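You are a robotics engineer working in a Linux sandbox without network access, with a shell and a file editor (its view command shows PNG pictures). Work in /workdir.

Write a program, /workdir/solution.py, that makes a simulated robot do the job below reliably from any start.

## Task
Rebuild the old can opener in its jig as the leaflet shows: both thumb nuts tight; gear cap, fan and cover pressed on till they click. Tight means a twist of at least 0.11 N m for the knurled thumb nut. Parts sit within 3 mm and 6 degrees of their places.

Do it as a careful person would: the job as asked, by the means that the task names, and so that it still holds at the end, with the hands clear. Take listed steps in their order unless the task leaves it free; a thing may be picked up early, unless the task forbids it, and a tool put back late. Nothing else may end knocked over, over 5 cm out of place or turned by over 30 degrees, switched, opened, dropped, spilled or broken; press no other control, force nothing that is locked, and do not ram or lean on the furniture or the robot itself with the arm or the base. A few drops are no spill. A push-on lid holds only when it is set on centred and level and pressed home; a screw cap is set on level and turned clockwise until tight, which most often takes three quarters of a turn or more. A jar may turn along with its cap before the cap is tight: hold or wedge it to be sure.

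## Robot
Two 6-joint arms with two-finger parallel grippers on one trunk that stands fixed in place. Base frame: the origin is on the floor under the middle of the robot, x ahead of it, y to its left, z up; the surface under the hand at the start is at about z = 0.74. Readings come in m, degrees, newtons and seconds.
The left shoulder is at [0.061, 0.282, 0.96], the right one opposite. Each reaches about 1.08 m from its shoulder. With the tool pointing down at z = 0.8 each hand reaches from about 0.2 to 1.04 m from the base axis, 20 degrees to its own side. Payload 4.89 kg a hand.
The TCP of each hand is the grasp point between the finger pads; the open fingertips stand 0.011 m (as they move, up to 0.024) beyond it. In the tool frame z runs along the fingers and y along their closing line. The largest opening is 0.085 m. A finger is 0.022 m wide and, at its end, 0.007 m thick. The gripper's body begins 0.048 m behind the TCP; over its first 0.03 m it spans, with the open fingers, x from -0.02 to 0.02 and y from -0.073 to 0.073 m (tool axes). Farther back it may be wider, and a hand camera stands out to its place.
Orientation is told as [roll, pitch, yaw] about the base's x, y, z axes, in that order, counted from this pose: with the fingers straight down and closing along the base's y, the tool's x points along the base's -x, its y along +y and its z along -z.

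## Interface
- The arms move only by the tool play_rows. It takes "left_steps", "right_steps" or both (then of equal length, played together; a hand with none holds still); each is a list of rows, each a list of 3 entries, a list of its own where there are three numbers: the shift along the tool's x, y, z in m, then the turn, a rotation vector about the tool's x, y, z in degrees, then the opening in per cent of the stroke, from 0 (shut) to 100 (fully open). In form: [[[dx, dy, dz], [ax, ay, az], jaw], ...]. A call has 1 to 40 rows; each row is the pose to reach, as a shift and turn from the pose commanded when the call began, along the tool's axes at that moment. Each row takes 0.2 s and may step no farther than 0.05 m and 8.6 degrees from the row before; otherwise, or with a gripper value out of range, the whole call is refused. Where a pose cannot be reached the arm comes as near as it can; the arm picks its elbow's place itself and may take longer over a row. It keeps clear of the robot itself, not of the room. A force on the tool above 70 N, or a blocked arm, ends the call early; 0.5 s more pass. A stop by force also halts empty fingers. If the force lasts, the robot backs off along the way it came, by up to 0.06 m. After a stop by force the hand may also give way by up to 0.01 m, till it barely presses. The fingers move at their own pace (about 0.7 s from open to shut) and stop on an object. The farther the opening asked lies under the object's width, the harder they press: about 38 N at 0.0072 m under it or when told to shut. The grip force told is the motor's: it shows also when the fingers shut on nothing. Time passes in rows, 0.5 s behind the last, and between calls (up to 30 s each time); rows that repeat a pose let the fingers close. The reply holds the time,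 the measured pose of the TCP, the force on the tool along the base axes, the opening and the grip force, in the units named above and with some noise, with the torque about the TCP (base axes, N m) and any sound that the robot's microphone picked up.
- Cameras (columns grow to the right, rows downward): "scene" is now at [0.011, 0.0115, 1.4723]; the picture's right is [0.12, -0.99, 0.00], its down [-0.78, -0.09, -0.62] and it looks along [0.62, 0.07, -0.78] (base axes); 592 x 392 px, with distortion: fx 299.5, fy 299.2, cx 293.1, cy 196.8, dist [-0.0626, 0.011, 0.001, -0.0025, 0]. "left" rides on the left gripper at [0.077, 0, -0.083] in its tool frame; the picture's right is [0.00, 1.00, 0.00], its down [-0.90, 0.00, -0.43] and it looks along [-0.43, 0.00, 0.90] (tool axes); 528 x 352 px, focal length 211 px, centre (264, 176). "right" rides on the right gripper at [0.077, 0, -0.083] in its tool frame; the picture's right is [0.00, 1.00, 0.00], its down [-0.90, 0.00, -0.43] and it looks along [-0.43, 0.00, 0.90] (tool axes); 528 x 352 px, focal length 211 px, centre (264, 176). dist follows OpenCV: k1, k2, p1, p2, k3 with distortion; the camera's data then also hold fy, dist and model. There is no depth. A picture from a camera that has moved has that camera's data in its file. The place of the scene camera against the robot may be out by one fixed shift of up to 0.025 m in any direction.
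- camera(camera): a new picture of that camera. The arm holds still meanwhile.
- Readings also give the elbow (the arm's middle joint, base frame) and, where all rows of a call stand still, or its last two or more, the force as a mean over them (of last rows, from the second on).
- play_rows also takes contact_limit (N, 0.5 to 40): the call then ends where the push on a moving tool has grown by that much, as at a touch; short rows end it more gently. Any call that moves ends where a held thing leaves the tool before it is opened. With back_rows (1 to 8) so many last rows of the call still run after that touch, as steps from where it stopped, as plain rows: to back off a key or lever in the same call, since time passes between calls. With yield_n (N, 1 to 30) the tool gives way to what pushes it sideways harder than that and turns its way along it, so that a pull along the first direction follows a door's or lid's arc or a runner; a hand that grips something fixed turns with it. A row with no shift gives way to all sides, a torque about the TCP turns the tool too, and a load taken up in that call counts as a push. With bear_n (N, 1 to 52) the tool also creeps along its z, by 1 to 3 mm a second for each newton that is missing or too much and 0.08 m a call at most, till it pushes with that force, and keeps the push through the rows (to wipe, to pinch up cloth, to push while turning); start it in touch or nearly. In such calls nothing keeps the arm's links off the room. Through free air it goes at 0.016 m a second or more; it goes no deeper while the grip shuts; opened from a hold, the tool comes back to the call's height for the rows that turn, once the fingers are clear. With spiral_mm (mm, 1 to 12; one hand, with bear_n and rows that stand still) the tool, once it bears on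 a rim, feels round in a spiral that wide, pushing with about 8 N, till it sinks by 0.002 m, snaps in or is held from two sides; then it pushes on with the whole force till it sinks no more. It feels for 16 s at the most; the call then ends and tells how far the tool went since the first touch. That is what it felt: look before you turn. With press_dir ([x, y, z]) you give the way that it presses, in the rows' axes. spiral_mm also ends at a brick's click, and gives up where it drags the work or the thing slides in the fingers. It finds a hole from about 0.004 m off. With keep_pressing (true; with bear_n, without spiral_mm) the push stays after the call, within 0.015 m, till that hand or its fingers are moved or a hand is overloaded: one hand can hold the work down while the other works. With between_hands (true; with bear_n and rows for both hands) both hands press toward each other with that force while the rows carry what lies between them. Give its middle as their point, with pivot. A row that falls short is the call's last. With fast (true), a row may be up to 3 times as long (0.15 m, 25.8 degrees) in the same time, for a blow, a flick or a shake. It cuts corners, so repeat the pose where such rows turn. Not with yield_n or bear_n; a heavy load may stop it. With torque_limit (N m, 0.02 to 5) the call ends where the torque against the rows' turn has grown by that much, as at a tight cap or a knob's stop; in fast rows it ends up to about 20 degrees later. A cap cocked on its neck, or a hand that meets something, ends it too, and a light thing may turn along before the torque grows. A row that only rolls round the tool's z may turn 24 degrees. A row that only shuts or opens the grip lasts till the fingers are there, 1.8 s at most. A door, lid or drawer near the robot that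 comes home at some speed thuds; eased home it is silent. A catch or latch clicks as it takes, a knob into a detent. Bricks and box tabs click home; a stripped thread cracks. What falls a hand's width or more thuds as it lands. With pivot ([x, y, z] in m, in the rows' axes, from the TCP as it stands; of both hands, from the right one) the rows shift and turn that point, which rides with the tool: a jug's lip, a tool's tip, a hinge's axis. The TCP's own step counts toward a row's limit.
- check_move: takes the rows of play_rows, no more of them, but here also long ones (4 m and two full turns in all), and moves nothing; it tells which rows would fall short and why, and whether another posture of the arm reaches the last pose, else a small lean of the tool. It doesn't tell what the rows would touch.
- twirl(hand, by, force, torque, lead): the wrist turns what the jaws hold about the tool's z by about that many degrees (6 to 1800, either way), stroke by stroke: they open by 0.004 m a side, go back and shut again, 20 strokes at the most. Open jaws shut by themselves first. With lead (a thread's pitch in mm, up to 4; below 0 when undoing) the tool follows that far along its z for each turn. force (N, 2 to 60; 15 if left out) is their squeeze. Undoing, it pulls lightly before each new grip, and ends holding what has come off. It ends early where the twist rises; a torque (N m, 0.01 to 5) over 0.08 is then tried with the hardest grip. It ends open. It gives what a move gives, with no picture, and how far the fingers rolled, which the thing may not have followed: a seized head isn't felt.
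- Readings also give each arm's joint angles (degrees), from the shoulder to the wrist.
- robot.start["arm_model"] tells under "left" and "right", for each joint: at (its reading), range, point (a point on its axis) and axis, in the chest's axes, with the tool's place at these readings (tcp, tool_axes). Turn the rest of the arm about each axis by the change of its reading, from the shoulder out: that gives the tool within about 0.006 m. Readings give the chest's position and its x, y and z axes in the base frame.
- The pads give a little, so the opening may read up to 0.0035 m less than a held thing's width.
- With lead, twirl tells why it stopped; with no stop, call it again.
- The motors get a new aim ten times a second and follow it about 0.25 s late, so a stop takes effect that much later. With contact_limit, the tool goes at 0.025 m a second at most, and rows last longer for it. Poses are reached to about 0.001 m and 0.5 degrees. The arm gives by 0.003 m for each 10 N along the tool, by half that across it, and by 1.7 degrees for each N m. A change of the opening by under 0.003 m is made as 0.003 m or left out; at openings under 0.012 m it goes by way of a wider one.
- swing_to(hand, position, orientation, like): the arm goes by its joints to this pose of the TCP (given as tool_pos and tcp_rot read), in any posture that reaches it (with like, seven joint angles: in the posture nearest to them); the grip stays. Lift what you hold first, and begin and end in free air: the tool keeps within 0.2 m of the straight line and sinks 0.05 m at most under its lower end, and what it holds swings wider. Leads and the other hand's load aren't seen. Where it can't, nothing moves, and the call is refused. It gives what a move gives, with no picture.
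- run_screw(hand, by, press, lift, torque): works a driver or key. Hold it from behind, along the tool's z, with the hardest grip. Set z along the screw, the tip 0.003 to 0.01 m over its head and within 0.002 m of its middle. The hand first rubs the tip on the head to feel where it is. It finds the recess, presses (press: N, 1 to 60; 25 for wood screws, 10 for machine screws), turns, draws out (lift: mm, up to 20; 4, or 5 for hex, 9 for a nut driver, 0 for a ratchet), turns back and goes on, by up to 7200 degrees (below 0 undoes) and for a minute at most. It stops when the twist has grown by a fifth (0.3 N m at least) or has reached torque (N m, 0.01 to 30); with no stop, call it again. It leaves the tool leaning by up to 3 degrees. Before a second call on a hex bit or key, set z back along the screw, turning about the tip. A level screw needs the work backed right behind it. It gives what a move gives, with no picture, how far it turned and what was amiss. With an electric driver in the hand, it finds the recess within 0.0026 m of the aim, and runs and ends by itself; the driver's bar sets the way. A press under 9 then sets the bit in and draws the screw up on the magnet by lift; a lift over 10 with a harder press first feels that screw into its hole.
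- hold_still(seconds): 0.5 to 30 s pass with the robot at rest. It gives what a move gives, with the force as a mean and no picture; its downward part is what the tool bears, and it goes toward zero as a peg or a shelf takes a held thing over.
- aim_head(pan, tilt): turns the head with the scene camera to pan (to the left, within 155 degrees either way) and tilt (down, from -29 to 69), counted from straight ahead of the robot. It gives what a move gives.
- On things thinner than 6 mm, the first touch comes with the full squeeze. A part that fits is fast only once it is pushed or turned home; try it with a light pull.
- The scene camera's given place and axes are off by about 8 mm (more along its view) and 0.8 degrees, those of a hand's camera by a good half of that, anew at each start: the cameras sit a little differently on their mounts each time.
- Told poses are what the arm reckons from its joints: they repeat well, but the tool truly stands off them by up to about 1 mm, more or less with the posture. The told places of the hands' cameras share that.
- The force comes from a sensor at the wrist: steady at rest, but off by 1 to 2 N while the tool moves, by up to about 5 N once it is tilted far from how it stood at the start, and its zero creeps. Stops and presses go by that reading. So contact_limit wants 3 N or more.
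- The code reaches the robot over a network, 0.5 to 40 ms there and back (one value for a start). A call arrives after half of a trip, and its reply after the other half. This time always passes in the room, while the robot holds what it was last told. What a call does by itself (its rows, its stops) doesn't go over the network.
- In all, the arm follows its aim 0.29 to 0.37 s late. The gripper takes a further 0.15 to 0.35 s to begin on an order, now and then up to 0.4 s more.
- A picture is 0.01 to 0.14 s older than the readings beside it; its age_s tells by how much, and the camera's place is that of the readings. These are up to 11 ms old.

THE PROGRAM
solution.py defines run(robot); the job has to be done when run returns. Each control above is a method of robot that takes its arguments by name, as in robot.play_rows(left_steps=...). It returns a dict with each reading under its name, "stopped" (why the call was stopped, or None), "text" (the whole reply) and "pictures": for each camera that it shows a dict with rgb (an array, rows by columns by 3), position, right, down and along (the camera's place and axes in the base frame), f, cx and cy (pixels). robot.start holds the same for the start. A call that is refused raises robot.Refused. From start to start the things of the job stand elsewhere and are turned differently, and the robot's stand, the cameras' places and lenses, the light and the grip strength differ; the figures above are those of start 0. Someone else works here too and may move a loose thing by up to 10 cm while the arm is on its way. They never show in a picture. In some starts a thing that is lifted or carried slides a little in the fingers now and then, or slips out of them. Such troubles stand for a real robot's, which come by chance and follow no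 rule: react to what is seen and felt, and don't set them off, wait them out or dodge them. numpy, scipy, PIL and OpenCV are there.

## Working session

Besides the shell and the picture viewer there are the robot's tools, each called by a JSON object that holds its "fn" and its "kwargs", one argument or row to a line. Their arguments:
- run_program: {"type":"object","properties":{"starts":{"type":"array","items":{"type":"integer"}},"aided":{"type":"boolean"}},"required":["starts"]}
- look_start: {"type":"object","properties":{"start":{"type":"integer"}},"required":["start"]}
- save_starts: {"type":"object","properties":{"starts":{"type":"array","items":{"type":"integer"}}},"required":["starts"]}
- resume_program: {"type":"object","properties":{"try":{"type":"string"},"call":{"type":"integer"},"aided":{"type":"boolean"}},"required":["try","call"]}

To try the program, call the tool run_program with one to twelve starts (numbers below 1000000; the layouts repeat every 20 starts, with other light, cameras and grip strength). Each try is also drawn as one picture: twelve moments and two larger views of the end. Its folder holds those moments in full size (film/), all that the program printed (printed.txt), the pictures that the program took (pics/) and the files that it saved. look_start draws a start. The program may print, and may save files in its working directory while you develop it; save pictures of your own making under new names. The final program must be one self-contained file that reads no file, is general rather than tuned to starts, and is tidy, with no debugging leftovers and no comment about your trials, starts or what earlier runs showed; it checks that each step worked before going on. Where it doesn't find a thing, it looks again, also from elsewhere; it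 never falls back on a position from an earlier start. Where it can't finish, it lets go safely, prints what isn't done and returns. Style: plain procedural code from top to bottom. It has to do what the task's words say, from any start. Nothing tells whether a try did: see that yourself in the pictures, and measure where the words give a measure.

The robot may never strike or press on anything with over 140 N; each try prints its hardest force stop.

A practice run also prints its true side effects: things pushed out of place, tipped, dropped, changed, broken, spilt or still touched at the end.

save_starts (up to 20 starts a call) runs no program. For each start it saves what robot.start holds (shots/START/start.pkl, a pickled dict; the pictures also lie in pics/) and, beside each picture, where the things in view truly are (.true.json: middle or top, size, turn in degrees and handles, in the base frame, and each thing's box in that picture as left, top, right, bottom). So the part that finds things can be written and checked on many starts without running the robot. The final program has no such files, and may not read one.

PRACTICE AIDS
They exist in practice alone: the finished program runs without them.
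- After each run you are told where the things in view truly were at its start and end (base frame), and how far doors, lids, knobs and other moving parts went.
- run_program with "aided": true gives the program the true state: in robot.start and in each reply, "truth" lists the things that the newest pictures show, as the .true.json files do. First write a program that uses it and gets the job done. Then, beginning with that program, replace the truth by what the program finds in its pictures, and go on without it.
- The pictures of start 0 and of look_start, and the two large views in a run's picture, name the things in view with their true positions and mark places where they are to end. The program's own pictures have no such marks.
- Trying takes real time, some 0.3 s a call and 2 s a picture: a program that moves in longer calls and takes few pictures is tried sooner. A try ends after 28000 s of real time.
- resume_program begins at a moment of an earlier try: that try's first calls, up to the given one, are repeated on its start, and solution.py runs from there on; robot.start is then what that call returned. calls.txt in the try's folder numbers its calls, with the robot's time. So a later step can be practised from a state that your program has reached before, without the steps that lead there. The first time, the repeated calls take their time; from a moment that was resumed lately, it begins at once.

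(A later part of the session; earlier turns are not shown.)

```bash
cd /workdir && cat src/70_hold* src/80_fit* src/90_run*
```

```text
# ---------------------------------------------------------------- picking up and putting down

def slant_of(held):
    """The lean of the tool at which the part in its fingers would stand upright."""
    return math.degrees(math.atan2(held[0, 2], -held[2, 2]))


def resting_lean(held):
    """The lean for putting a held part down: upright if the gripper allows, else on its side, else on its head."""
    slant = slant_of(held)
    leans = [slant - math.copysign(turn, slant) for turn in (0, 90, 180)]
    return next((lean for lean in leans if -36 < lean < 56), 0.0)


def grasps(thing):
    """The ways to take a part, each as the tool's pose, the part's pose in the tool's frame and the width gripped."""
    spec, T = PARTS[thing["kind"]], thing["T"]
    upright, free = T[2, 2] > 0.99, spec["round"] and abs(T[2, 2]) > 0.99
    poses = turned(T, range(0, 360, 10) if free else (0, 180) if upright and thing["kind"] != "stator" else (0,))
    height, width = (spec["low"], spec["width"]) if upright else spec["belly"]
    floor = apply(T, hull(spec["model"]))[:, 2].min()
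    ways = []
    for P in poses:
        for yaw in wrap(yaw_of(P) + np.array([0] if free else [0, 180])):
            for lean in (0, -12, 12, -24, 24) if upright else (-35, -20, 0, 20, 40, 55):
                if upright:
                    tips = apply(P, [spec["aside"], 0, height + 11 * abs(math.sin(math.radians(lean)))])
                    G = tool(*tips, yaw, lean) @ shifted([0, 0, -tip_depth(width)])
                else:
                    shift = [6 * free * np.sign(lean), 0, 4 - tip_depth(width)]
                    G = tool(*apply(P, [0, 0, height]), yaw, lean) @ shifted(shift)
                    corners = apply(G, [(x, 0, tip_depth(width)) for x in (-11, 11)])
                    G = raised(G, max(0.0, floor - 0.5 - corners[:, 2].min()))
                if abs(yaw) < 170:
                    ways.append((G, inv(G) @ P, width))
    return ways


def choose_grasp(bench, thing):
    """The hand, the opening and the grasp that have most room and bring the part upright soonest."""
    ways, others = grasps(thing), obstacles(bench, thing)
    poses, width = [G for G, _, _ in ways], ways[0][2]
    cost = np.array([abs(yaw_of(G)) / 40 + 20 * (abs(lean_of(G)) > 1) + abs(lean_of(G)) / 6
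                     + abs(wrap(slant_of(held) - resting_lean(held))) / 2 for G, held, _ in ways])
    fits = [arm_fits(hand, poses, others) & arm_fits(hand, [raised(G, 40) for G in poses], others)
            for hand in bench["hands"]]
    best = (-np.inf,)
    for opening, penalty in ((min(STROKE, width + 11), 0), (width + 5, 4)):
        points = gripper_points(opening)
        room = gap(np.array([apply(raised(G, 2.5), points) for G in poses]), others)
        for hand, fitting in zip(bench["hands"], fits):
            across = -hand["side"] * (thing["T"][1, 3] - bench["housing"][1, 3])
            merit = np.minimum(room, 12) - 10 * np.maximum(3 - room, 0) - cost - penalty - across / 60
            merit[~fitting | (room < 0.5)] = -np.inf
            if merit.max() > best[0]:
                best = (merit.max(), hand, opening, ways[merit.argmax()])
    if len(best) == 1:
        thing["sure"] = False
        raise Trouble(f"there is no room to take the {thing['kind']}")
    return best[1:]


def pick(bench, thing):
    """Takes hold of a part once two looks agree on where it is; the hand that holds it."""
    hand, opening, (G, held, width) = choose_grasp(bench, thing)
    kind, model = thing["kind"], thing["model"]
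    take_turn(bench, hand)
    if kind == "cover":
        hand["jaw"] = STROKE
        travel(bench, hand, bench["housing"] @ tool(30, 0, 150))
        measure_housing(bench, look(hand))
    hand["jaw"] = opening
    T, screens = G @ held, [dict(T=bench["housing"], model=JIG)] + loose_things(bench, thing)
    spins = not (PARTS[kind]["round"] and abs(T[2, 2]) > 0.99)
    hover = apply(T, hull(model))[:, 2].max() + 18 - apply(G, gripper_points(opening))[:, 2].min()
    thing["sure"] = False
    travel(bench, hand, aloft(bench, hand, G))
    views = []
    for _ in range(5):
        views.append(dict(look(hand), screens=screens))
        seen, score = seek(views[-1:], model, turned(T, (-3, 0, 3) if spins else (0,)), lattice(6, 0.75))
        if score < 0.42:
            raise Trouble(f"the {kind} is not where it was")
        seen = fit(views[-1:], model, seen, (2, 2, 0, 0, 0, 2 * spins))
        if len(views) > 1 and np.linalg.norm((seen - T)[:2, 3]) < 2.0:
            break
        T = seen
        go(hand, raised(T @ inv(held), hover))
    else:
        raise Trouble(f"the {kind} does not lie still")
    T = fit(views[-2:], model, seen, (2, 2, 0.7, 0, 0, 2 * spins))
    T[2, 3] = seen[2, 3]
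    thing["T"], G = T, T @ inv(held)
    go(hand, raised(G, hover - 10), G, pace=4, contact_limit=5)
    if hand["pose"][2, 3] > G[2, 3] + 2.5:
        go(hand, G, pace=1.5, contact_limit=5)
    if hand["pose"][2, 3] > G[2, 3] + 2.5:
        raise Trouble(f"the fingers met something beside the {kind}")
    set_jaw(hand, width - 10)
    if abs(hand["width"] - width) > 3.5:
        set_jaw(hand, opening)
        raise Trouble(f"the fingers missed the {kind}")
    held[[0, 2], 3] = (inv(hand["pose"]) @ T)[[0, 2], 3]
    hand["load"] = dict(kind=kind, model=model, held=held, width=width, opening=opening)
    bench["things"] = [other for other in bench["things"] if other is not thing]
    return hand


def check_hold(hand, view, swung):
    """Measures how far the part has slid down between the fingers and, if asked, how it has swung about the pads."""
    load, frame = hand["load"], view["tool"]
    model, T, square = load["model"], frame @ load["held"], not PARTS[load["kind"]]["round"]
    pads = frame @ shifted([0, 0, tip_depth(load["width"]) - 5])
    poses = [pads @ shifted([0, 0, 0], [0, turn, 0]) @ inv(pads) @ T for turn in (range(-21, 22, 3) if swung else [0])]
    slid = seek([view], model, poses, np.arange(0, 12.1, 0.5)[:, None] * frame[:3, 2], 2.0)[0]
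    slid = fit([view], model, slid, (0, square, 1, 0, swung, square), (2, 1.2), pads)
    steady = fit([view], model, T, (0.1 * square, square, 0.1, 0, 0, square), (2, 1.2), pads)
    gain = closeness([view], model, slid).mean() - closeness([view], model, steady).mean()
    load["held"] = inv(frame) @ (slid if gain > 0.15 else steady)


def let_go(hand, opening):
    hand["load"] = None
    set_jaw(hand, opening)


def put_down(bench, hand):
    """Sets the held part on a free piece of the table, as nearly upright as the gripper allows."""
    load, others = hand["load"], obstacles(bench)
    points, lean = hand_points(hand), resting_lean(load["held"])
    poses, merit = [], []
    for yaw in range(-135, 136, 45):
        T = tool(0, 0, 0, yaw, lean)
        T = raised(T, -apply(T, points)[:, 2].min())
        for x in range(-240, 161, 40):
            for y in range(0, 361, 40):
                poses.append(bench["housing"] @ pose(x, y * hand["side"]) @ T)
                merit.append(-abs(yaw) / 20 - math.hypot(x + 160, y - 200) / 15 + 8 * (T @ load["held"])[0, 2])
    fitting = arm_fits(hand, poses, others) & arm_fits(hand, [raised(T, 125) for T in poses], others)
    around = gap(np.array([apply(T @ load["held"], hull(load["model"])) for T in poses]), others)
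    room = gap(np.array([apply(T, points[::2]) for T in poses]), others)
    merit = np.where(fitting & (room > 10), merit + np.minimum(around, 70) + np.minimum(room, 25), -np.inf)
    if not np.isfinite(merit.max()):
        raise Trouble(f"there is no room to put the {load['kind']} down")
    T = poses[merit.argmax()]
    travel(bench, hand, raised(T, 14))
    settle(hand, raised(T, 14))
    for _ in range(2):
        if hand["pose"][2, 3] > T[2, 3] + 1.5:
            sink(hand, hand["pose"][2, 3] - T[2, 3] + 4)
    bench["things"].append(new_thing(load["kind"], hand["pose"] @ load["held"], False))
    let_go(hand, load["width"] + 4)
    set_jaw(hand, load["width"] + 12)


def free_hands(bench):
    """Puts down what a hand still holds, or notes that it has lost it, and lifts both hands clear."""
    for hand in bench["hands"]:
        load = hand["load"]
        if load and ("left the tool" in hand["stopped"] or hand["width"] < load["width"] - 5):
            below = pose(*hand["pose"][:2, 3], TABLE)
            bench["things"].append(new_thing(load["kind"], below, False))
            hand["load"] = None
        if hand["load"]:
            put_down(bench, hand)
        if apply(hand["pose"], hand_points(hand))[:, 2].min() < TABLE + CLEARANCE - 10:
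            go(hand, *rise(bench, hand))


# ---------------------------------------------------------------- fitting the parts

def insert(bench, hand, task):
    """Lowers the held part onto or into its place, till it is felt to rest there."""
    load = hand["load"]

    def over(height):
        return seat_of(bench, task, height) @ inv(load["held"])

    def above_rest():
        return (hand["pose"] @ load["held"])[2, 3] - TABLE - task["rest"]

    slack = min(4.0, (task["entry"] - task["rest"]) / 3)
    hover = task["entry"] + (85 if task["kind"] == "cover" else 25)
    travel(bench, hand, over(hover))
    for attempt in range(3):
        view = look(hand)
        check_hold(hand, dict(view, screens=[work(bench)]), attempt > 0 and task["kind"] in SLENDER)
        if task["kind"] != "cover":
            measure_housing(bench, dict(view, screens=[dict(T=view["tool"] @ load["held"], model=load["model"])]))
        hand["clicked"] = False
        go(hand, over(hover), over(task["entry"] + 3), pace=5, contact_limit=8)
        settle(hand, over(task["entry"] + 3))
        for push in range(4):
            if push == 2:
                play(hand, [np.eye(4)] * 3, bear_n=8, spiral_mm=3)
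            if above_rest() > slack or push < 2:
                sink(hand, above_rest() + 3)
            if above_rest() < slack or hand["clicked"]:
                return
        go(hand, raised(hand["pose"], hover - task["rest"] - above_rest()), pace=5)
    raise Trouble(f"the {task['kind']} does not go in")


def press(hand, task):
    """Pushes the held part straight down, harder and harder, till it clicks."""
    start = hand["pose"][:3, 3]
    for force in (10, 16, 23, 31, 40, 50):
        if hand["clicked"]:
            break
        drift = np.append((hand["pose"][:3, 3] - start)[:2], 0)
        play(hand, [shifted(-drift @ hand["pose"][:3, :3])] * 6, bear_n=force)
    if not hand["clicked"]:
        raise Trouble(f"the {task['kind']} does not click")


def screw(bench, hand, task):
    """Runs a nut down in short strokes that stay clear of the rotor's shaft and tightens it; True once it is tight."""
    def roll(start, end):
        count = max(1, math.ceil(abs(end - start) / 23))
        return [shifted([0, 0, 0], [0, 0, start + (end - start) * min(k, count) / count]) for k in range(1, count + 2)]

    def regrip(jaw, then=0.0):
        back = yaw_of(inv(bench["housing"]) @ hand["pose"]) - 55
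        rows = [np.eye(4)] + roll(0, back)
        onward = rows[-1:] + roll(back, back + then)
        play(hand, rows + onward, [23.0] * len(rows) + [jaw] * len(onward))

    let_go(hand, 23)
    go(hand, raised(hand["pose"], 14), pace=7)
    measure_housing(bench, look(hand))
    grip = seat_of(bench, task, task["rest"]) @ tool(0, 0, tip_depth(20))
    go(hand, raised(grip, 10), grip, pace=5)
    settle(hand, grip)
    idle = [hand["twist"]]
    for _ in range(36):
        regrip(13.5, 110)
        idle.append(hand["twist"])
        if idle[-1] - np.median(idle) < 0.05 and not hand["stopped"]:
            continue
        regrip(0.0)
        twists = [0.0]
        while max(twists) < 0.165 and len(twists) < 16 and (len(twists) < 5 or max(twists) > 0.05):
            play(hand, roll(0, 6))
            twists.append(hand["twist"] - np.median(idle))
        if max(twists) >= 0.165 or len(twists) == 16 and sorted(twists)[-2] > 0.13:
            set_jaw(hand, 23)
            return True
    set_jaw(hand, 23)
    return False


def is_home(bench, hand, task):
    """Lifts the hand away and looks whether the part sits in its place."""
    go(hand, *rise(bench, hand))
    hand["jaw"] = STROKE
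    seat = seat_of(bench, task)
    go(hand, aloft(bench, hand, tool(*seat[:2, 3], seat[2, 3] + 110, yaw_of(hand["pose"])) @ shifted([-20, 0, 0])))
    view = look(hand)
    if task["kind"] != "cover":
        measure_housing(dict(bench, done=bench["done"] + [task]), view)
    view["screens"] = [work(bench)]
    return seek([view], PARTS[task["kind"]]["model"], [seat_of(bench, task)], lattice(3, 0.5), 2.0)[1] > 0.4


def stands_home(bench, thing, task):
    """Whether a part that was looked for has turned up in its own place."""
    off = inv(seat_of(bench, task)) @ thing["T"]
    square = PARTS[task["kind"]]["round"] or abs(wrap(yaw_of(off), 360 if task["kind"] == "stator" else 180)) < 4
    return square and off[2, 2] > 0.99 and np.linalg.norm(off[:3, 3]) < 3


def do_step(bench, task):
    """Brings one part home and checks it, starting over from wherever the part is if something goes wrong."""
    finished = not task["finish"]
    for _ in range(14):
        try:
            free_hands(bench)
            thing = min((t for t in bench["things"] if t["kind"] == task["kind"]), key=lambda t: t["sure"])
            if not thing["sure"] and not search(bench, thing):
                print(f"The {task['kind']} is not to be found.")
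                return False
            if finished and stands_home(bench, thing, task):
                bench["things"] = [other for other in bench["things"] if other is not thing]
                return True
            finished = not task["finish"]
            hand = pick(bench, thing)
            if thing["T"][2, 2] < 0.99 or abs(slant_of(hand["load"]["held"])) > 1:
                continue
            insert(bench, hand, task)
            if task["finish"] == "screw" and not screw(bench, hand, task):
                print("The nut does not get tight.")
                return False
            if task["finish"] == "press":
                press(hand, task)
            finished = True
            if hand["load"]:
                let_go(hand, hand["load"]["width"] + 4)
            bench["things"].append(new_thing(task["kind"], seat_of(bench, task), False))
            if is_home(bench, hand, task):
                bench["things"].pop()
                return True
        except Trouble as trouble:
            print(f"Starting over, as {trouble}.")
    return False


# ---------------------------------------------------------------- the job

def run(robot):
    scene = robot.start["pictures"]["scene"]
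    bench = dict(hands=[new_hand(robot, "right"), new_hand(robot, "left")], things=[], done=[],
                 housing=guess_housing(make_view(scene, camera_pose(scene))))
    try:
        for hand in bench["hands"]:
            get_bearings(bench, hand)
        take_stock(bench, [view for hand in bench["hands"] for view in hand["first_views"]])
        for task in STEPS:
            if not do_step(bench, task):
                break
            bench["done"].append(task)
    except Trouble as trouble:
        print(f"Stopping, as {trouble}.")
    for _ in range(3):
        try:
            free_hands(bench)
            for hand in bench["hands"]:
                park(bench, hand)
            break
        except Trouble as trouble:
            print(f"While clearing the hands, {trouble}.")
    left = [task["kind"] for task in STEPS[len(bench["done"]):]]
    print("Not done: " + ", ".join(left) + "." if left else "The can opener is rebuilt.")
```

```bash
cd /workdir && cat dev/spy.py dev/drops.py rs.py edit.py mk.py brief.sh show.sh; cat dl.py
```

```text
import pickle, os, sys, builtins, time as _time
np.set_printoptions(precision=2,suppress=True,linewidth=160)
LOG=[]; ROB=[None]; BENCH=[None]; RESUME=None; HOOK=[None]
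OUT=open('out.txt','w')
def dbg(*a): builtins.print(f"#{ROB[0].n} t{ROB[0].last.get('clock',0):.0f}",*a,file=OUT,flush=True)
def print(*a): builtins.print(*a); dbg('PRINT',*a)
def spy(robot):
    class P:
        start=robot.start; Refused=robot.Refused; n=0; last=robot.start
        def __getattr__(s,k):
            f=getattr(robot,k)
            def g(**kw):
                s.n+=1; r=f(**kw)
                if k not in('camera','check_move'): s.last=r
                if k=='camera': s.rgb=r['pictures'][kw['camera']]['rgb']; s.truth=r.get('truth')
                if r.get('stopped') and 'as much as was asked' not in r['stopped']: dbg('STOP',sys._getframe(2).f_code.co_name,r['stopped'][:150])
                if r.get('heard'): dbg('HEARD',r['heard'])
                return r
            return g
    ROB[0]=P(); return ROB[0]
def _slim(v): return {k:x for k,x in v.items() if k not in('image','edges')}
_look=look
def look(hand):
    v=_look(hand); b=BENCH[0]; v['rgb']=ROB[0].rgb
    LOG.append(dict(_slim(v),tag=sys._getframe(1).f_code.co_name,hand=hand['name'],n=ROB[0].n,truth=ROB[0].truth,load=hand['load'] and dict(hand['load'],held=hand['load']['held'].copy()),H=b and b['housing'].copy(),step=b and len(b['done'])))
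    return v
_seek=seek
def seek(views,model,poses,*a,**k):
    T,sc=_seek(views,model,poses,*a,**k); who=sys._getframe(1).f_code.co_name
    if who in('pick','is_home','get_bearings','measure_housing') or who=='check_hold' and not a: SC.append('%s%.2f'%(who[0],sc))
    return T,sc
SC=[]
def _rel(T): return apply(inv(BENCH[0]['housing']),T[:3,3])
def _trace(name,fmt):
    f=globals()[name]
    def g(*a,**k):
        t0=_time.process_time()
        try: r=f(*a,**k)
        except Trouble as e: dbg(name,'TROUBLE',e,' '.join(SC)); SC.clear(); raise
        s=fmt(r,*a)
        if s is not None: dbg(name,s,' '.join(SC),'cpu%.0f'%(_time.process_time()-t0)); SC.clear()
        return r
    globals()[name]=g
def _foot(hand): return _rel(hand['pose']@hand['load']['held'])
_trace('calibrate',lambda r,*a:f"{r[0][:3,3]} yaw {yaw_of(r[0]):.2f} res {r[1]:.2f}")
_trace('take_stock',lambda r,b,v:'unsure %s'%[t['kind'] for t in b['things'] if not t['sure']])
_trace('pick',lambda h,b,t:f"{t['kind']} {h['name']} at {_rel(t['T'])} yaw {yaw_of(h['pose']):.0f} lean {lean_of(h['pose']):.0f} w {h['width']:.1f} held {h['load']['held'][:3,3]}")
_trace('insert',lambda r,b,h,t:f"foot {_foot(h)} w {h['width']:.1f} H {b['housing'][:2,3]} {yaw_of(b['housing']):.1f}")
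_trace('sink',lambda r,h,d:(SC.append('s%.1f%s'%(_foot(h)[2],'' if not h['stopped'] else np.array(ROB[0].last[h['name']+'_ft_force']))) if h['load'] else None))
_trace('press',lambda r,h,t:f"foot {_foot(h)} F {np.array(ROB[0].last[h['name']+'_ft_force'])}")
_trace('screw',lambda r,*a:f"{r}")
_trace('is_home',lambda r,*a:f"{r}")
_trace('put_down',lambda r,b,h:f"{_rel(b['things'][-1]['T'])} up {b['things'][-1]['T'][2,2]:.2f}")
NAMES={'bronze bush':'bush','thick drive shaft':'shaft','thin idler pin':'pin','large drive gear':'gear','red idler gear':'idler','motor rotor':'rotor','brass spacer':'spacer','motor stator':'stator','bearing bridge':'bridge','micro switch block':'switch','iron foot weight':'weight','gear retaining cap':'cap','knurled thumb nut':'nut','blue cooling fan':'fan','can opener cover':'cover'}
def _mid(k,T): p=hull(PARTS[k]['model']); return apply(inv(BENCH[0]['housing'])@T,(p.min(0)+p.max(0))/2).round()
def _truth(k): return [(apply(inv(BENCH[0]['housing']),np.array(t['centre'])*1000).round().tolist(),t['tilt']) for t in ROB[0].truth or [] if NAMES.get(t['name'])==k]
_trace('inspect',lambda r,b,k,s:f"{k} spot {apply(inv(b['housing']),s).round()} -> "+(f"{_mid(k,r['T'])} tilt {math.degrees(math.acos(np.clip(r['T'][2,2],-1,1))):.0f}" if r else 'None')+f" TRUE {_truth(k)}")
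_resting=resting
def resting(bench,views,kind,spot):
    r=_resting(bench,views,kind,spot)
    LOG[-1]['rest']=dict(kind=kind,spot=spot,things=[dict(t) for t in bench['things']],result=r and dict(r),built=built_shapes(bench)); return r
_trace('search',lambda r,*a:f"{r}")
_play=play
def play(hand,rows,jaws=None,**o):
    if HOOK[0]: HOOK[0](hand,rows,jaws,o)
    _play(hand,rows,jaws,**o); who=sys._getframe(1).f_code.co_name
    if who in('regrip','screw'): SC.append('%s%.3f'%(who[0],hand['twist']))
    if 'spiral_mm' in o: SC.append('SPIRAL')
_get_bearings=get_bearings
def get_bearings(bench,hand):
    BENCH[0]=bench; _get_bearings(bench,hand)
_do_step=do_step
def do_step(bench,task):
    BENCH[0]=bench
    if not os.path.exists('first.pkl'): pickle.dump({h['name']:[_slim(v) for v in h['first_views']] for h in bench['hands']},open('first.pkl','wb'))
    S=dict(bench,hands=[{k:x for k,x in h.items() if k not in('robot','first_views')} for h in bench['hands']])
    pickle.dump(S,open(f'state_{ROB[0].n}.pkl','wb')); dbg('=== step',len(bench['done']),task['kind'])
    pickle.dump(LOG,open('log.pkl','wb'))
    return _do_step(bench,task)
_run=run
def run(robot):
    robot=spy(robot)
    try:
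        if not RESUME: return _run(robot)
        d,n=RESUME[:2]; bench=pickle.load(open(f'/workdir/runs/{d}/state_{n}.pkl','rb')); first=pickle.load(open(f'/workdir/runs/{d}/first.pkl','rb')); robot.n=n
        for h in bench['hands']:
            h['robot']=robot; h['first_views']=[{**v,**{k:x for k,x in make_view(dict(rgb=v['rgb'],f=1,cx=0,cy=0),v['T']).items() if k in('image','edges')}} for v in first[h['name']]]
        for t in bench['things']:
            if t['kind']!='holder': t['model']=PARTS[t['kind']]['model']
        bench['done']=STEPS[:len(bench['done'])]
        for task in STEPS[len(bench['done']):RESUME[2]]:
            if not do_step(bench,task): break
            bench['done'].append(task)
        free_hands(bench)
    finally: pickle.dump(LOG,open('log.pkl','wb'))
import random
RNG=random.Random(int(os.getcwd().split('start')[-1])*7+int(os.getcwd().split('/')[-1][:3])); DROPPED=set(); MODE=dict(insert=True)
class Done(Exception): pass
_insert2=insert
def insert(bench,hand,task):
    if id(task) not in DROPPED:
        DROPPED.add(id(task)); big=task['kind'] in('cover','stator','weight')
        h=RNG.uniform(15,45 if big else 80); lean=RNG.choice([0,RNG.uniform(-25,25)])*(not big); h+=22*(task['kind'] in('shaft','pin'))*(lean!=0)
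        up=raised(hand['pose'],h); go(hand,up,up@shifted([0,0,0],[0,lean,0]),pace=15)
        load,jaw=hand['load'],hand['jaw']; let_go(hand,load['width']+RNG.uniform(.5,4)); go(hand,raised(hand['pose'],70)); set_jaw(hand,jaw); hand['load']=load
        dbg('DROP',task['kind'],'h %.0f lean %.0f'%(h,lean)); raise Trouble('test drop')
    if not MODE['insert']:
        go(hand,*rise(bench,hand)); look(hand); put_down(bench,hand); bench['things'][-1].update(sure=True,kind='used'); raise Done()
    _insert2(bench,hand,task)
def screw(bench,hand,task): return True
_do_step2=do_step
def do_step(bench,task):
    try: ok=_do_step2(bench,task)
    except Done: ok=True
    if not ok:
        dbg('FAILED',task['kind']); MODE['insert']=False
        for t in bench['things']:
            if not t['sure'] and t['kind']==task['kind']: t['kind']='used'
    return True
_built=built_shapes
def built_shapes(bench):
    if MODE['insert']: MODE['n']=len(bench['done']); return _built(bench)
    return _built(dict(done=bench['done'][:MODE.get('n',0)]))
from dl import *
def cases(dirs):
    for d in dirs:
        L=pickle.load(open(f'runs/{d}/log.pkl','rb')); last=None
        for i,v in enumerate(L):
            if 'rest' not in v: continue
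            r=v['rest']; k=r['kind']; ts=[true_near(w,k,r['spot']) for w in L[i-2:i+1]]; ts=[t for t in ts if t]
            t=min(ts,key=lambda t:np.linalg.norm(np.array(t['centre'])*1000-r['spot'])) if ts else None
            yield d,v['n'],r,t,L[i-2:i+1]
def setup(r,W):
    b=dict(housing=W[-1]['H'],things=r['things'],done=STEPS[:W[-1]['step']])
    while len(built_shapes(b))>len(r['built']): b['done']=b['done'][:-1]
    for t in b['things']:
        if t['kind'] in PARTS and t['kind']!='holder': t['model']=PARTS[t['kind']]['model']
    scr=[work(b)]+loose_things(b)
    return b,[{**v,**{k:x for k,x in make_view(dict(rgb=v['rgb'],f=1,cx=0,cy=0),v['T']).items() if k in('image','edges')},'screens':scr} for v in W]
def judge(k,res,t,spot):
    dist=np.linalg.norm((np.array(t['centre'])*1000-spot)[:2]) if t else 999
    if not res: return ('MISS' if dist<25 else 'far' if dist<70 else 'neg'),dist,None
    if not t: return 'FALSE',dist,None
    c=apply(res['T'],centre_of(k)); e=np.linalg.norm(c-np.array(t['centre'])*1000); tilt=math.degrees(math.acos(np.clip(res['T'][2,2],-1,1)))
    dt=abs(tilt-t['tilt']); dt=min(dt,abs(180-tilt-t['tilt'])) if PARTS[k]['two_ended'] else dt
    return ('ok' if e<3 and dt<6 else 'FALSE' if e>25 else 'WRONG'),dist,(round(float(e),1),round(tilt),t['tilt'])
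if __name__=='__main__':
    from collections import Counter
    C=Counter(); seen=set()
    for d,n,r,t,W in cases(sys.argv[1:]):
        j=judge(r['kind'],r['result'],t,r['spot']); key=(d,r['kind'],j[0],t and tuple(np.round(np.array(t['centre'])*200)))
        if key in seen: continue
        seen.add(key); C[j[0]]+=1
        if j[0]=='ok' and t['tilt']>5: C[r['kind']+str(t['tilt'])]+=1
        if j[0] not in('ok','neg'): print(d,n,r['kind'],j[0],'dist %.0f'%j[1],j[2],t and (t['tilt'],t['foot_top_z']))
    print(C)
def sub(f,a,b):
    f='/workdir/src/'+f; s=open(f).read(); assert s.count(a)==1,(f,a,s.count(a)); open(f,'w').write(s.replace(a,b))
def func(f,name,new):
    import re
    f='/workdir/src/'+f; s=open(f).read(); m=re.search(r'^def %s\(.*?(?=^def |^# ---|\Z)'%name,s,re.S|re.M); assert m,name
    open(f,'w').write(s[:m.start()]+(new.strip('\n')+'\n\n\n' if new else '')+s[m.end():])
import glob,sys
src=''.join(open(f).read() for f in sorted(glob.glob('src/*.py')))
open('core.py','w').write(src)
open('solution.py','w').write(src.rstrip('\n')+'\n'+''.join('\n\n'+open(f).read() for f in sys.argv[1:]))
# brief.sh run from to width
awk -v a=$2 -v b=$3 '{n=substr($1,2)+0} n>=a && n<=b' runs/$1/out.txt | grep -v "PRINT\|search True\|is_home True" | sed 's/cpu[0-9]*$//; s/  */ /g; s/\[ /[/g; s/\.0\([],]\)/\1/g; s/\. / /g; s/ held \[[^]]*\]//; s/\(\.[0-9]\)[0-9]\([] ]\)/\1\2/g' | cut -c1-${4:-170}
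sed 's/the force on the tool changed by as much as was asked; the commanded pose now lies on the row.s line, as far along as the tool got/TOUCH/g; s/; the commanded pose is now the measured one//; s/array//g' runs/$1/out.txt | cut -c1-${2:-260}
import os
os.environ['OMP_NUM_THREADS']='1';os.environ['OPENBLAS_NUM_THREADS']='1'
from core import *
import pickle,glob,json,re,sys,time
np.set_printoptions(precision=2,suppress=True,linewidth=160)
def log(s): return pickle.load(open(glob.glob(f'runs/00[78]_start{s}/log.pkl')[0],'rb'))
def grid(ims,n,fn):
    ims=list(ims)
    while len(ims)%n: ims.append(ims[0]*0)
    cv2.imwrite(fn,np.vstack([np.hstack(ims[i:i+n]) for i in range(0,len(ims),n)])[:,:,::-1])
def overlay(v,items,k=4,box=None,step=2.0,centre=None):
    im=cv2.resize(v['rgb'],None,fx=k,fy=k,interpolation=cv2.INTER_CUBIC); U=[np.zeros((0,2))]
    for model,T in items:
        uv=visible_edges(v,model,T,step)[1]; U.append(uv)
        for a in uv: cv2.circle(im,tuple(((a+.5)*k*16-8).astype(int)),16,(255,0,255),-1,cv2.LINE_AA,4)
    uv=np.vstack(U)
    if box is not None:
        c=(uv.min(0)+uv.max(0))/2*k if len(uv) else np.zeros(2)
        if centre is not None: c=pixels(v,centre)*k
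        im=cv2.getRectSubPix(im,box,tuple(map(float,c)))
    return np.ascontiguousarray(im[::-1,::-1])
M0=np.eye(4); M0[:3,:3]=Rotation.from_matrix(np.array([[0,1,0],[-.9,0,-.43],[-.43,0,.9]]).T).as_matrix(); M0[:3,3]=[77,0,-83]
def cals(): return pickle.load(open('cals_tool.pkl','rb'))
def views(s,C=None):
    C=C or cals(); out=[]
    for e in log(s):
        v=make_view(e['pic'],e['tool']@M0@C[s][e['hand']][0],e['tool'],e['width']); v.update(hand=e['hand'],tag=e['tag'],truth=e['truth'],rgb=e['pic']['rgb']); out.append(v)
    return out
def crop(v,P,half,size=300):
    u,w=pixels(v,np.array(P,float)); d=apply(inv(v['T']),P)[2]; half=half*v['f'][0]/d; k=size/(2*half)
    return cv2.warpAffine(v['rgb'],np.array([[-1/k,0,u+half],[0,-1/k,w+half]]),(size,size),flags=cv2.INTER_CUBIC|cv2.WARP_INVERSE_MAP)
def rlog(d):
    L=pickle.load(open(f'runs/{d}/log.pkl','rb'))
    return [{**v,**{k:x for k,x in make_view(dict(rgb=v['rgb'],f=1,cx=0,cy=0),v['T']).items() if k in('image','edges','screens')}} for v in L]
def spylog(d):
    L=rlog(d)
    for v in L: v['screens']=[]
    return L
def state(d,n):
    b=pickle.load(open(f'runs/{d}/state_{n}.pkl','rb')); b['done']=STEPS[:len(b['done'])]; return b
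NAMES={'bronze bush':'bush','thick drive shaft':'shaft','thin idler pin':'pin','large drive gear':'gear','red idler gear':'idler','motor rotor':'rotor','brass spacer':'spacer','motor stator':'stator','bearing bridge':'bridge','micro switch block':'switch','iron foot weight':'weight','gear retaining cap':'cap','knurled thumb nut':'nut','blue cooling fan':'fan','can opener cover':'cover'}
def centre_of(kind):
    p=hull(PARTS[kind]['model']); return (p.min(0)+p.max(0))/2
def true_near(v,kind,P):
    ts=[t for t in v['truth'] or [] if NAMES.get(t['name'])==kind]
    return min(ts,key=lambda t:np.linalg.norm(np.array(t['centre'])*1000-P)) if ts else None
def first(d):
    F=pickle.load(open(f'runs/{d}/first.pkl','rb'))
    return {h:[{**v,**{k:x for k,x in make_view(dict(rgb=v['rgb'],f=1,cx=0,cy=0),v['T']).items() if k in('image','edges')}} for v in V] for h,V in F.items()}
```

```bash
cd /workdir && cat t12.py t8.py; ls runs | tr '\n' ' '; ls runs/020_start7 | head -20; grep -h "TROUBLE" runs/019*/out.txt runs/020*/out.txt | sed 's/^#[0-9]* t[0-9]* //; s/ [a-z]0\.[0-9].*//' | sort | uniq -c | sort -rn | head -40
```

```text
from rs import *
HANDS=[dict(name=n,side=sd,shoulder=np.array([60,420*sd,960.])) for n,sd in (('right',-1),('left',1))]
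for d,n,r,t,W in cases(['020_start16','020_start7','020_start19']):
    if (d,n) in {('020_start7',510),('020_start7',652),('020_start19',846)}:
        b,V=setup(r,W); th=r['result']; th['model']=PARTS[th['kind']]['model']; others=obstacles(b); print(d,n,th['kind'],th['T'][:3,2])
        for G,held,w in grasps(th):
            rooms=[gap(apply(raised(G,2.5),gripper_points(w+5)),[o]) for o in others]; i=int(np.argmin(rooms))
            print('  yaw %.0f lean %.0f room %.1f %s'%(yaw_of(G),lean_of(G),rooms[i],others[i].get('kind',i)),[int(arm_fits(h,[G],others)[0]) for h in HANDS],end=';')
        print()
    if (d,n)==('020_start16',152):
        b,V=setup(r,W); m=PARTS['shaft']['model']; c=np.array(t['centre'])*1000
        poses=[pose(*c,y)@shifted([0,0,0],[0,90,0])@pose(z=-21.8) for y in range(0,180,3)]
        T,s=seek(V,m,poses); print('true',s,T[:3,2],colour_share(V,'shaft',T),gap(apply(T,PARTS['shaft']['mark'])[None],occupied(b)),[(x['kind'],x['sure']) for x in b['things']][:5])
from dl import *
TH=pickle.load(open('things.pkl','rb')); O={**pickle.load(open('o1','rb')),**pickle.load(open('o2','rb'))}
for s in sorted(O):
    t=[t for t in TH[s] if t['kind']=='cover']; o=[t for t in O[s]['things'] if t['kind']=='cover'][0]
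    if t: print(s,(o['T']-t[0]['T'])[:2,3],round(wrap(yaw_of(o['T'])-yaw_of(t[0]['T']),180),1),round(o['merit'],2),end=' | ')
print()
for s,k in ((2,'rotor'),(16,'rotor'),(7,'rotor'),(7,'bridge')): print(s,k,[apply(inv(O[s]['housing']),t['T'][:3,3]) for t in TH[s] if t['kind']==k])
t0=time.time()
for s in sorted(O):
    b=O[s]; b['hands']=[dict(name=n,side=sd,shoulder=np.array([60,420*sd,960.])) for n,sd in (('right',-1),('left',1))]
    T=[t for t in b['things']]; out=[]
    for task in STEPS:
        th=min((t for t in b['things'] if t['kind']==task['kind']),key=lambda t:t['sure'])
        if th['sure']:
            try:
                h,op,(G,held,w)=choose_grasp(b,th)
                room=gap(apply(raised(G,2.5),gripper_points(op)),obstacles(b,th))
                if abs(lean_of(G))>1 or room<5 or op<min(85,w+11): out.append(f"{task['kind']}(lean {lean_of(G):.0f} room {room:.1f} op {op-w:.0f})")
            except Trouble as e: out.append(task['kind']+' NO')
        b['things']=[t for t in b['things'] if t is not th]; b['done'].append(task)
    print(s,*out)
print(time.time()-t0)
002_start1 003_start0 004_start0 005_start0 006_start0 007_start0 007_start1 007_start2 007_start3 007_start4 007_start5 007_start6 007_start7 007_start8 007_start9 008_start10 008_start11 008_start12 008_start13 008_start14 008_start15 008_start16 008_start17 008_start18 008_start19 009_start0 010_start0 011_start0 012_start0 013_start0 014_start0 015_start0 016_start0 017_start0 018_start1 018_start14 018_start15 018_start16 018_start17 018_start3 018_start4 018_start9 019_start1 019_start13 019_start2 019_start7 020_start16 020_start19 020_start7 020_start8 021_start16 calls.txt
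film
film.png
first.pkl
log.pkl
out.txt
pics
printed.txt
solution.py
state_1101.pkl
state_1161.pkl
state_1191.pkl
state_176.pkl
state_262.pkl
state_335.pkl
state_384.pkl
state_416.pkl
state_463.pkl
state_50.pkl
state_582.pkl
     26 pick TROUBLE there is no room to take the spacer 
     13 pick TROUBLE there is no room to take the rotor 
     12 pick TROUBLE the fingers met something beside the spacer
      9 press TROUBLE the cap does not click 
      9 insert TROUBLE the cap slid in the fingers
      8 pick TROUBLE the fingers missed the gear
      4 put_down TROUBLE the left arm was stopped in row 20 (left hand): the force on the tool passed its limit at 70 N (the readings are from after the stop); the commanded pose is now the measured one 
      1 put_down TROUBLE the weight slipped out of the fingers 
      1 put_down TROUBLE the spacer slipped out of the fingers 
      1 put_down TROUBLE the right arm was stopped in row 3 (right hand): the force on the tool passed its limit at 74 N (the readings are from after the stop); the commanded pose is now the measured one 
      1 put_down TROUBLE the right arm was stopped in row 3 (right hand): the force on the tool passed its limit at 70 N (the readings are from after the stop); the commanded pose is now the measured one 
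      1 put_down TROUBLE the right arm was stopped in row 17 (right hand): the force on the tool passed its limit at 70 N (the readings are from after the stop); the commanded pose is now the measured one 
      1 put_down TROUBLE the cap slipped out of the fingers 
      1 put_down TROUBLE the bush slipped out of the fingers 
      1 pick TROUBLE the shaft is not where it was
      1 pick TROUBLE the nut is not where it was
      1 pick TROUBLE the gear does not lie still
      1 pick TROUBLE the bridge is not where it was
      1 insert TROUBLE the rotor slipped out of the fingers 
      1 insert TROUBLE the bridge slipped out of the fingers 
```

```bash
cd /workdir && python3 mk.py && time python3 rs.py 020_start7 020_start19 020_start8 020_start16
```

```text
020_start7 99 bush far dist 44 None (180, [0.74, 0.755])
020_start7 138 bush WRONG dist 5 (1.9, 71, 90) (90, [0.738, 0.76])
020_start7 192 shaft far dist 65 None (90, [0.738, 0.75])
020_start7 630 spacer far dist 66 None (90, [0.739, 0.753])
020_start7 898 fan far dist 49 None (180, [0.74, 0.752])
020_start7 937 fan MISS dist 2 None (94, [0.732, 0.786])
020_start7 1089 fan far dist 56 None (94, [0.732, 0.786])
020_start7 1232 cover WRONG dist 0 (9.4, 0, 0) (0, [0.74, 0.835])
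020_start19 67 bush far dist 44 None (180, [0.74, 0.755])
020_start19 102 bush far dist 56 None (65, [0.735, 0.761])
020_start19 379 cap far dist 26 None (0, [0.74, 0.75])
020_start19 679 idler WRONG dist 32 (1.1, 8, 0) (0, [0.74, 0.766])
020_start19 824 spacer far dist 27 None (90, [0.738, 0.754])
020_start19 997 nut MISS dist 24 None (180, [0.74, 0.75])
020_start19 1212 cover WRONG dist 0 (10.1, 0, 0) (0, [0.74, 0.835])
020_start8 98 bush MISS dist 23 None (90, [0.736, 0.762])
020_start8 155 bush WRONG dist 6 (2.8, 70, 90) (90, [0.738, 0.76])
020_start8 443 spacer far dist 28 None (90, [0.738, 0.754])
020_start8 503 spacer FALSE dist 999 None None
020_start8 535 stator far dist 38 None (0, [0.74, 0.769])
020_start16 130 shaft MISS dist 17 None (90, [0.759, 0.769])
020_start16 279 shaft FALSE dist 307 (311.3, 0, 90) (90, [0.759, 0.769])
020_start16 475 pin far dist 65 None (90, [0.739, 0.747])
020_start16 572 cap far dist 33 None (180, [0.74, 0.75])
020_start16 723 cap far dist 53 None (180, [0.74, 0.75])
020_start16 922 spacer far dist 42 None (180, [0.74, 0.76])
020_start16 975 spacer MISS dist 17 None (90, [0.738, 0.754])
020_start16 1230 stator far dist 40 None (0, [0.74, 0.77])
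020_start16 1312 nut far dist 54 None (0, [0.74, 0.75])
020_start16 1350 nut far dist 29 None (180, [0.74, 0.75])
Counter({'ok': 108, 'far': 18, 'neg': 8, 'spacer90': 8, 'cap180': 6, 'WRONG': 5, 'MISS': 5, 'shaft90': 4, 'nut180': 3, 'switch90': 3, 'cap90': 3, 'bush180': 2, 'pin90': 2, 'bridge180': 2, 'nut90': 2, 'spacer180': 2, 'bush90': 2, 'FALSE': 2, 'pin180': 1, 'rotor90': 1, 'fan180': 1, 'bush65': 1, 'shaft180': 1, 'switch180': 1})
real	0m1.109s
user	0m0.411s
sys	0m0.616s
```

```bash
cd /workdir && ls runs/021_start16 runs/021_start16/*.txt; cat runs/021_start16/out.txt | cut -c1-200 | head -20; cat dev/reach.py | head -30; python3 t12.py
```

```text
runs/021_start16/calls.txt
runs/021_start16/printed.txt

runs/021_start16:
calls.txt
film
film.png
pics
printed.txt
reach.pkl
solution.py
def run(robot):
    rng=np.random.default_rng(0); hand=new_hand(robot,'right'); out=[]
    go(hand,tool(450,-300,950))
    for k in range(260):
        T=tool(rng.uniform(240,440),rng.uniform(-560,100),770,rng.choice([0,rng.uniform(-150,150)]),rng.choice([0,0,rng.uniform(-35,55)]))
        mid=tool(*T[:2,3],900,yaw_of(T),lean_of(T))
        rows=[[(P[:3,3]/1000).tolist(),turn_of(P).tolist(),100] for P in (inv(hand['pose'])@mid,inv(hand['pose'])@T)]
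        try: r=robot.check_move(right_steps=rows)['text']
        except robot.Refused as e: r='REFUSED '+str(e)
        out.append((T,r))
    import pickle; pickle.dump((hand['shoulder'],out),open('reach.pkl','wb'))
true 0.7222705185046958 [0.97 0.26 0.  ] 0.446481367434008 4.0 [('cover', True), ('holder', True), ('stator', True), ('gear', True), ('idler', True)]
020_start7 510 rotor [ 0.2  -0.98 -0.  ]
  yaw -78 lean -35 room -7.0 0 [1, 1];  yaw -78 lean -20 room -4.8 0 [1, 1];  yaw -78 lean 0 room -2.0 switch [1, 0];  yaw -78 lean 20 room -0.8 0 [1, 0];  yaw -78 lean 40 room -0.3 0 [1, 0];  yaw -78 lean 55 room -1.0 0 [1, 0];  yaw 102 lean -35 room -0.4 0 [1, 0];  yaw 102 lean -20 room -0.8 0 [1, 0];  yaw 102 lean 0 room -2.0 switch [1, 0];  yaw 102 lean 20 room -4.8 0 [1, 1];  yaw 102 lean 40 room -6.9 0 [0, 1];  yaw 102 lean 55 room -6.9 0 [0, 0];
020_start7 652 spacer [-0.23  0.97  0.  ]
  yaw 104 lean -35 room -3.6 weight [1, 1];  yaw 104 lean -20 room -6.6 weight [1, 1];  yaw 104 lean 0 room -9.9 weight [1, 1];  yaw 104 lean 20 room -8.5 weight [1, 1];  yaw 104 lean 40 room -9.7 weight [1, 1];  yaw 104 lean 55 room -9.0 weight [1, 1];  yaw -76 lean -35 room -10.0 weight [1, 1];  yaw -76 lean -20 room -8.5 weight [1, 1];  yaw -76 lean 0 room -9.9 weight [1, 1];  yaw -76 lean 20 room -6.6 weight [1, 1];  yaw -76 lean 40 room -3.1 weight [1, 1];  yaw -76 lean 55 room -1.5 weight [1, 1];
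020_start19 846 spacer [0.87 0.49 0.  ]
  yaw 29 lean -35 room -9.9 1 [1, 1];  yaw 29 lean -20 room -9.4 1 [1, 1];  yaw 29 lean 0 room -14.1 1 [0, 1];  yaw 29 lean 20 room -24.2 1 [0, 0];  yaw 29 lean 40 room -23.4 cover [0, 0];  yaw 29 lean 55 room -27.7 cover [0, 0];  yaw -151 lean -35 room -46.0 cover [0, 0];  yaw -151 lean -20 room -24.2 1 [0, 0];  yaw -151 lean 0 room -14.1 1 [0, 1];  yaw -151 lean 20 room -9.4 1 [0, 1];  yaw -151 lean 40 room -9.5 1 [0, 1];  yaw -151 lean 55 room -8.9 1 [0, 0];cat: runs/021_start16/out.txt: No such file or directory
```

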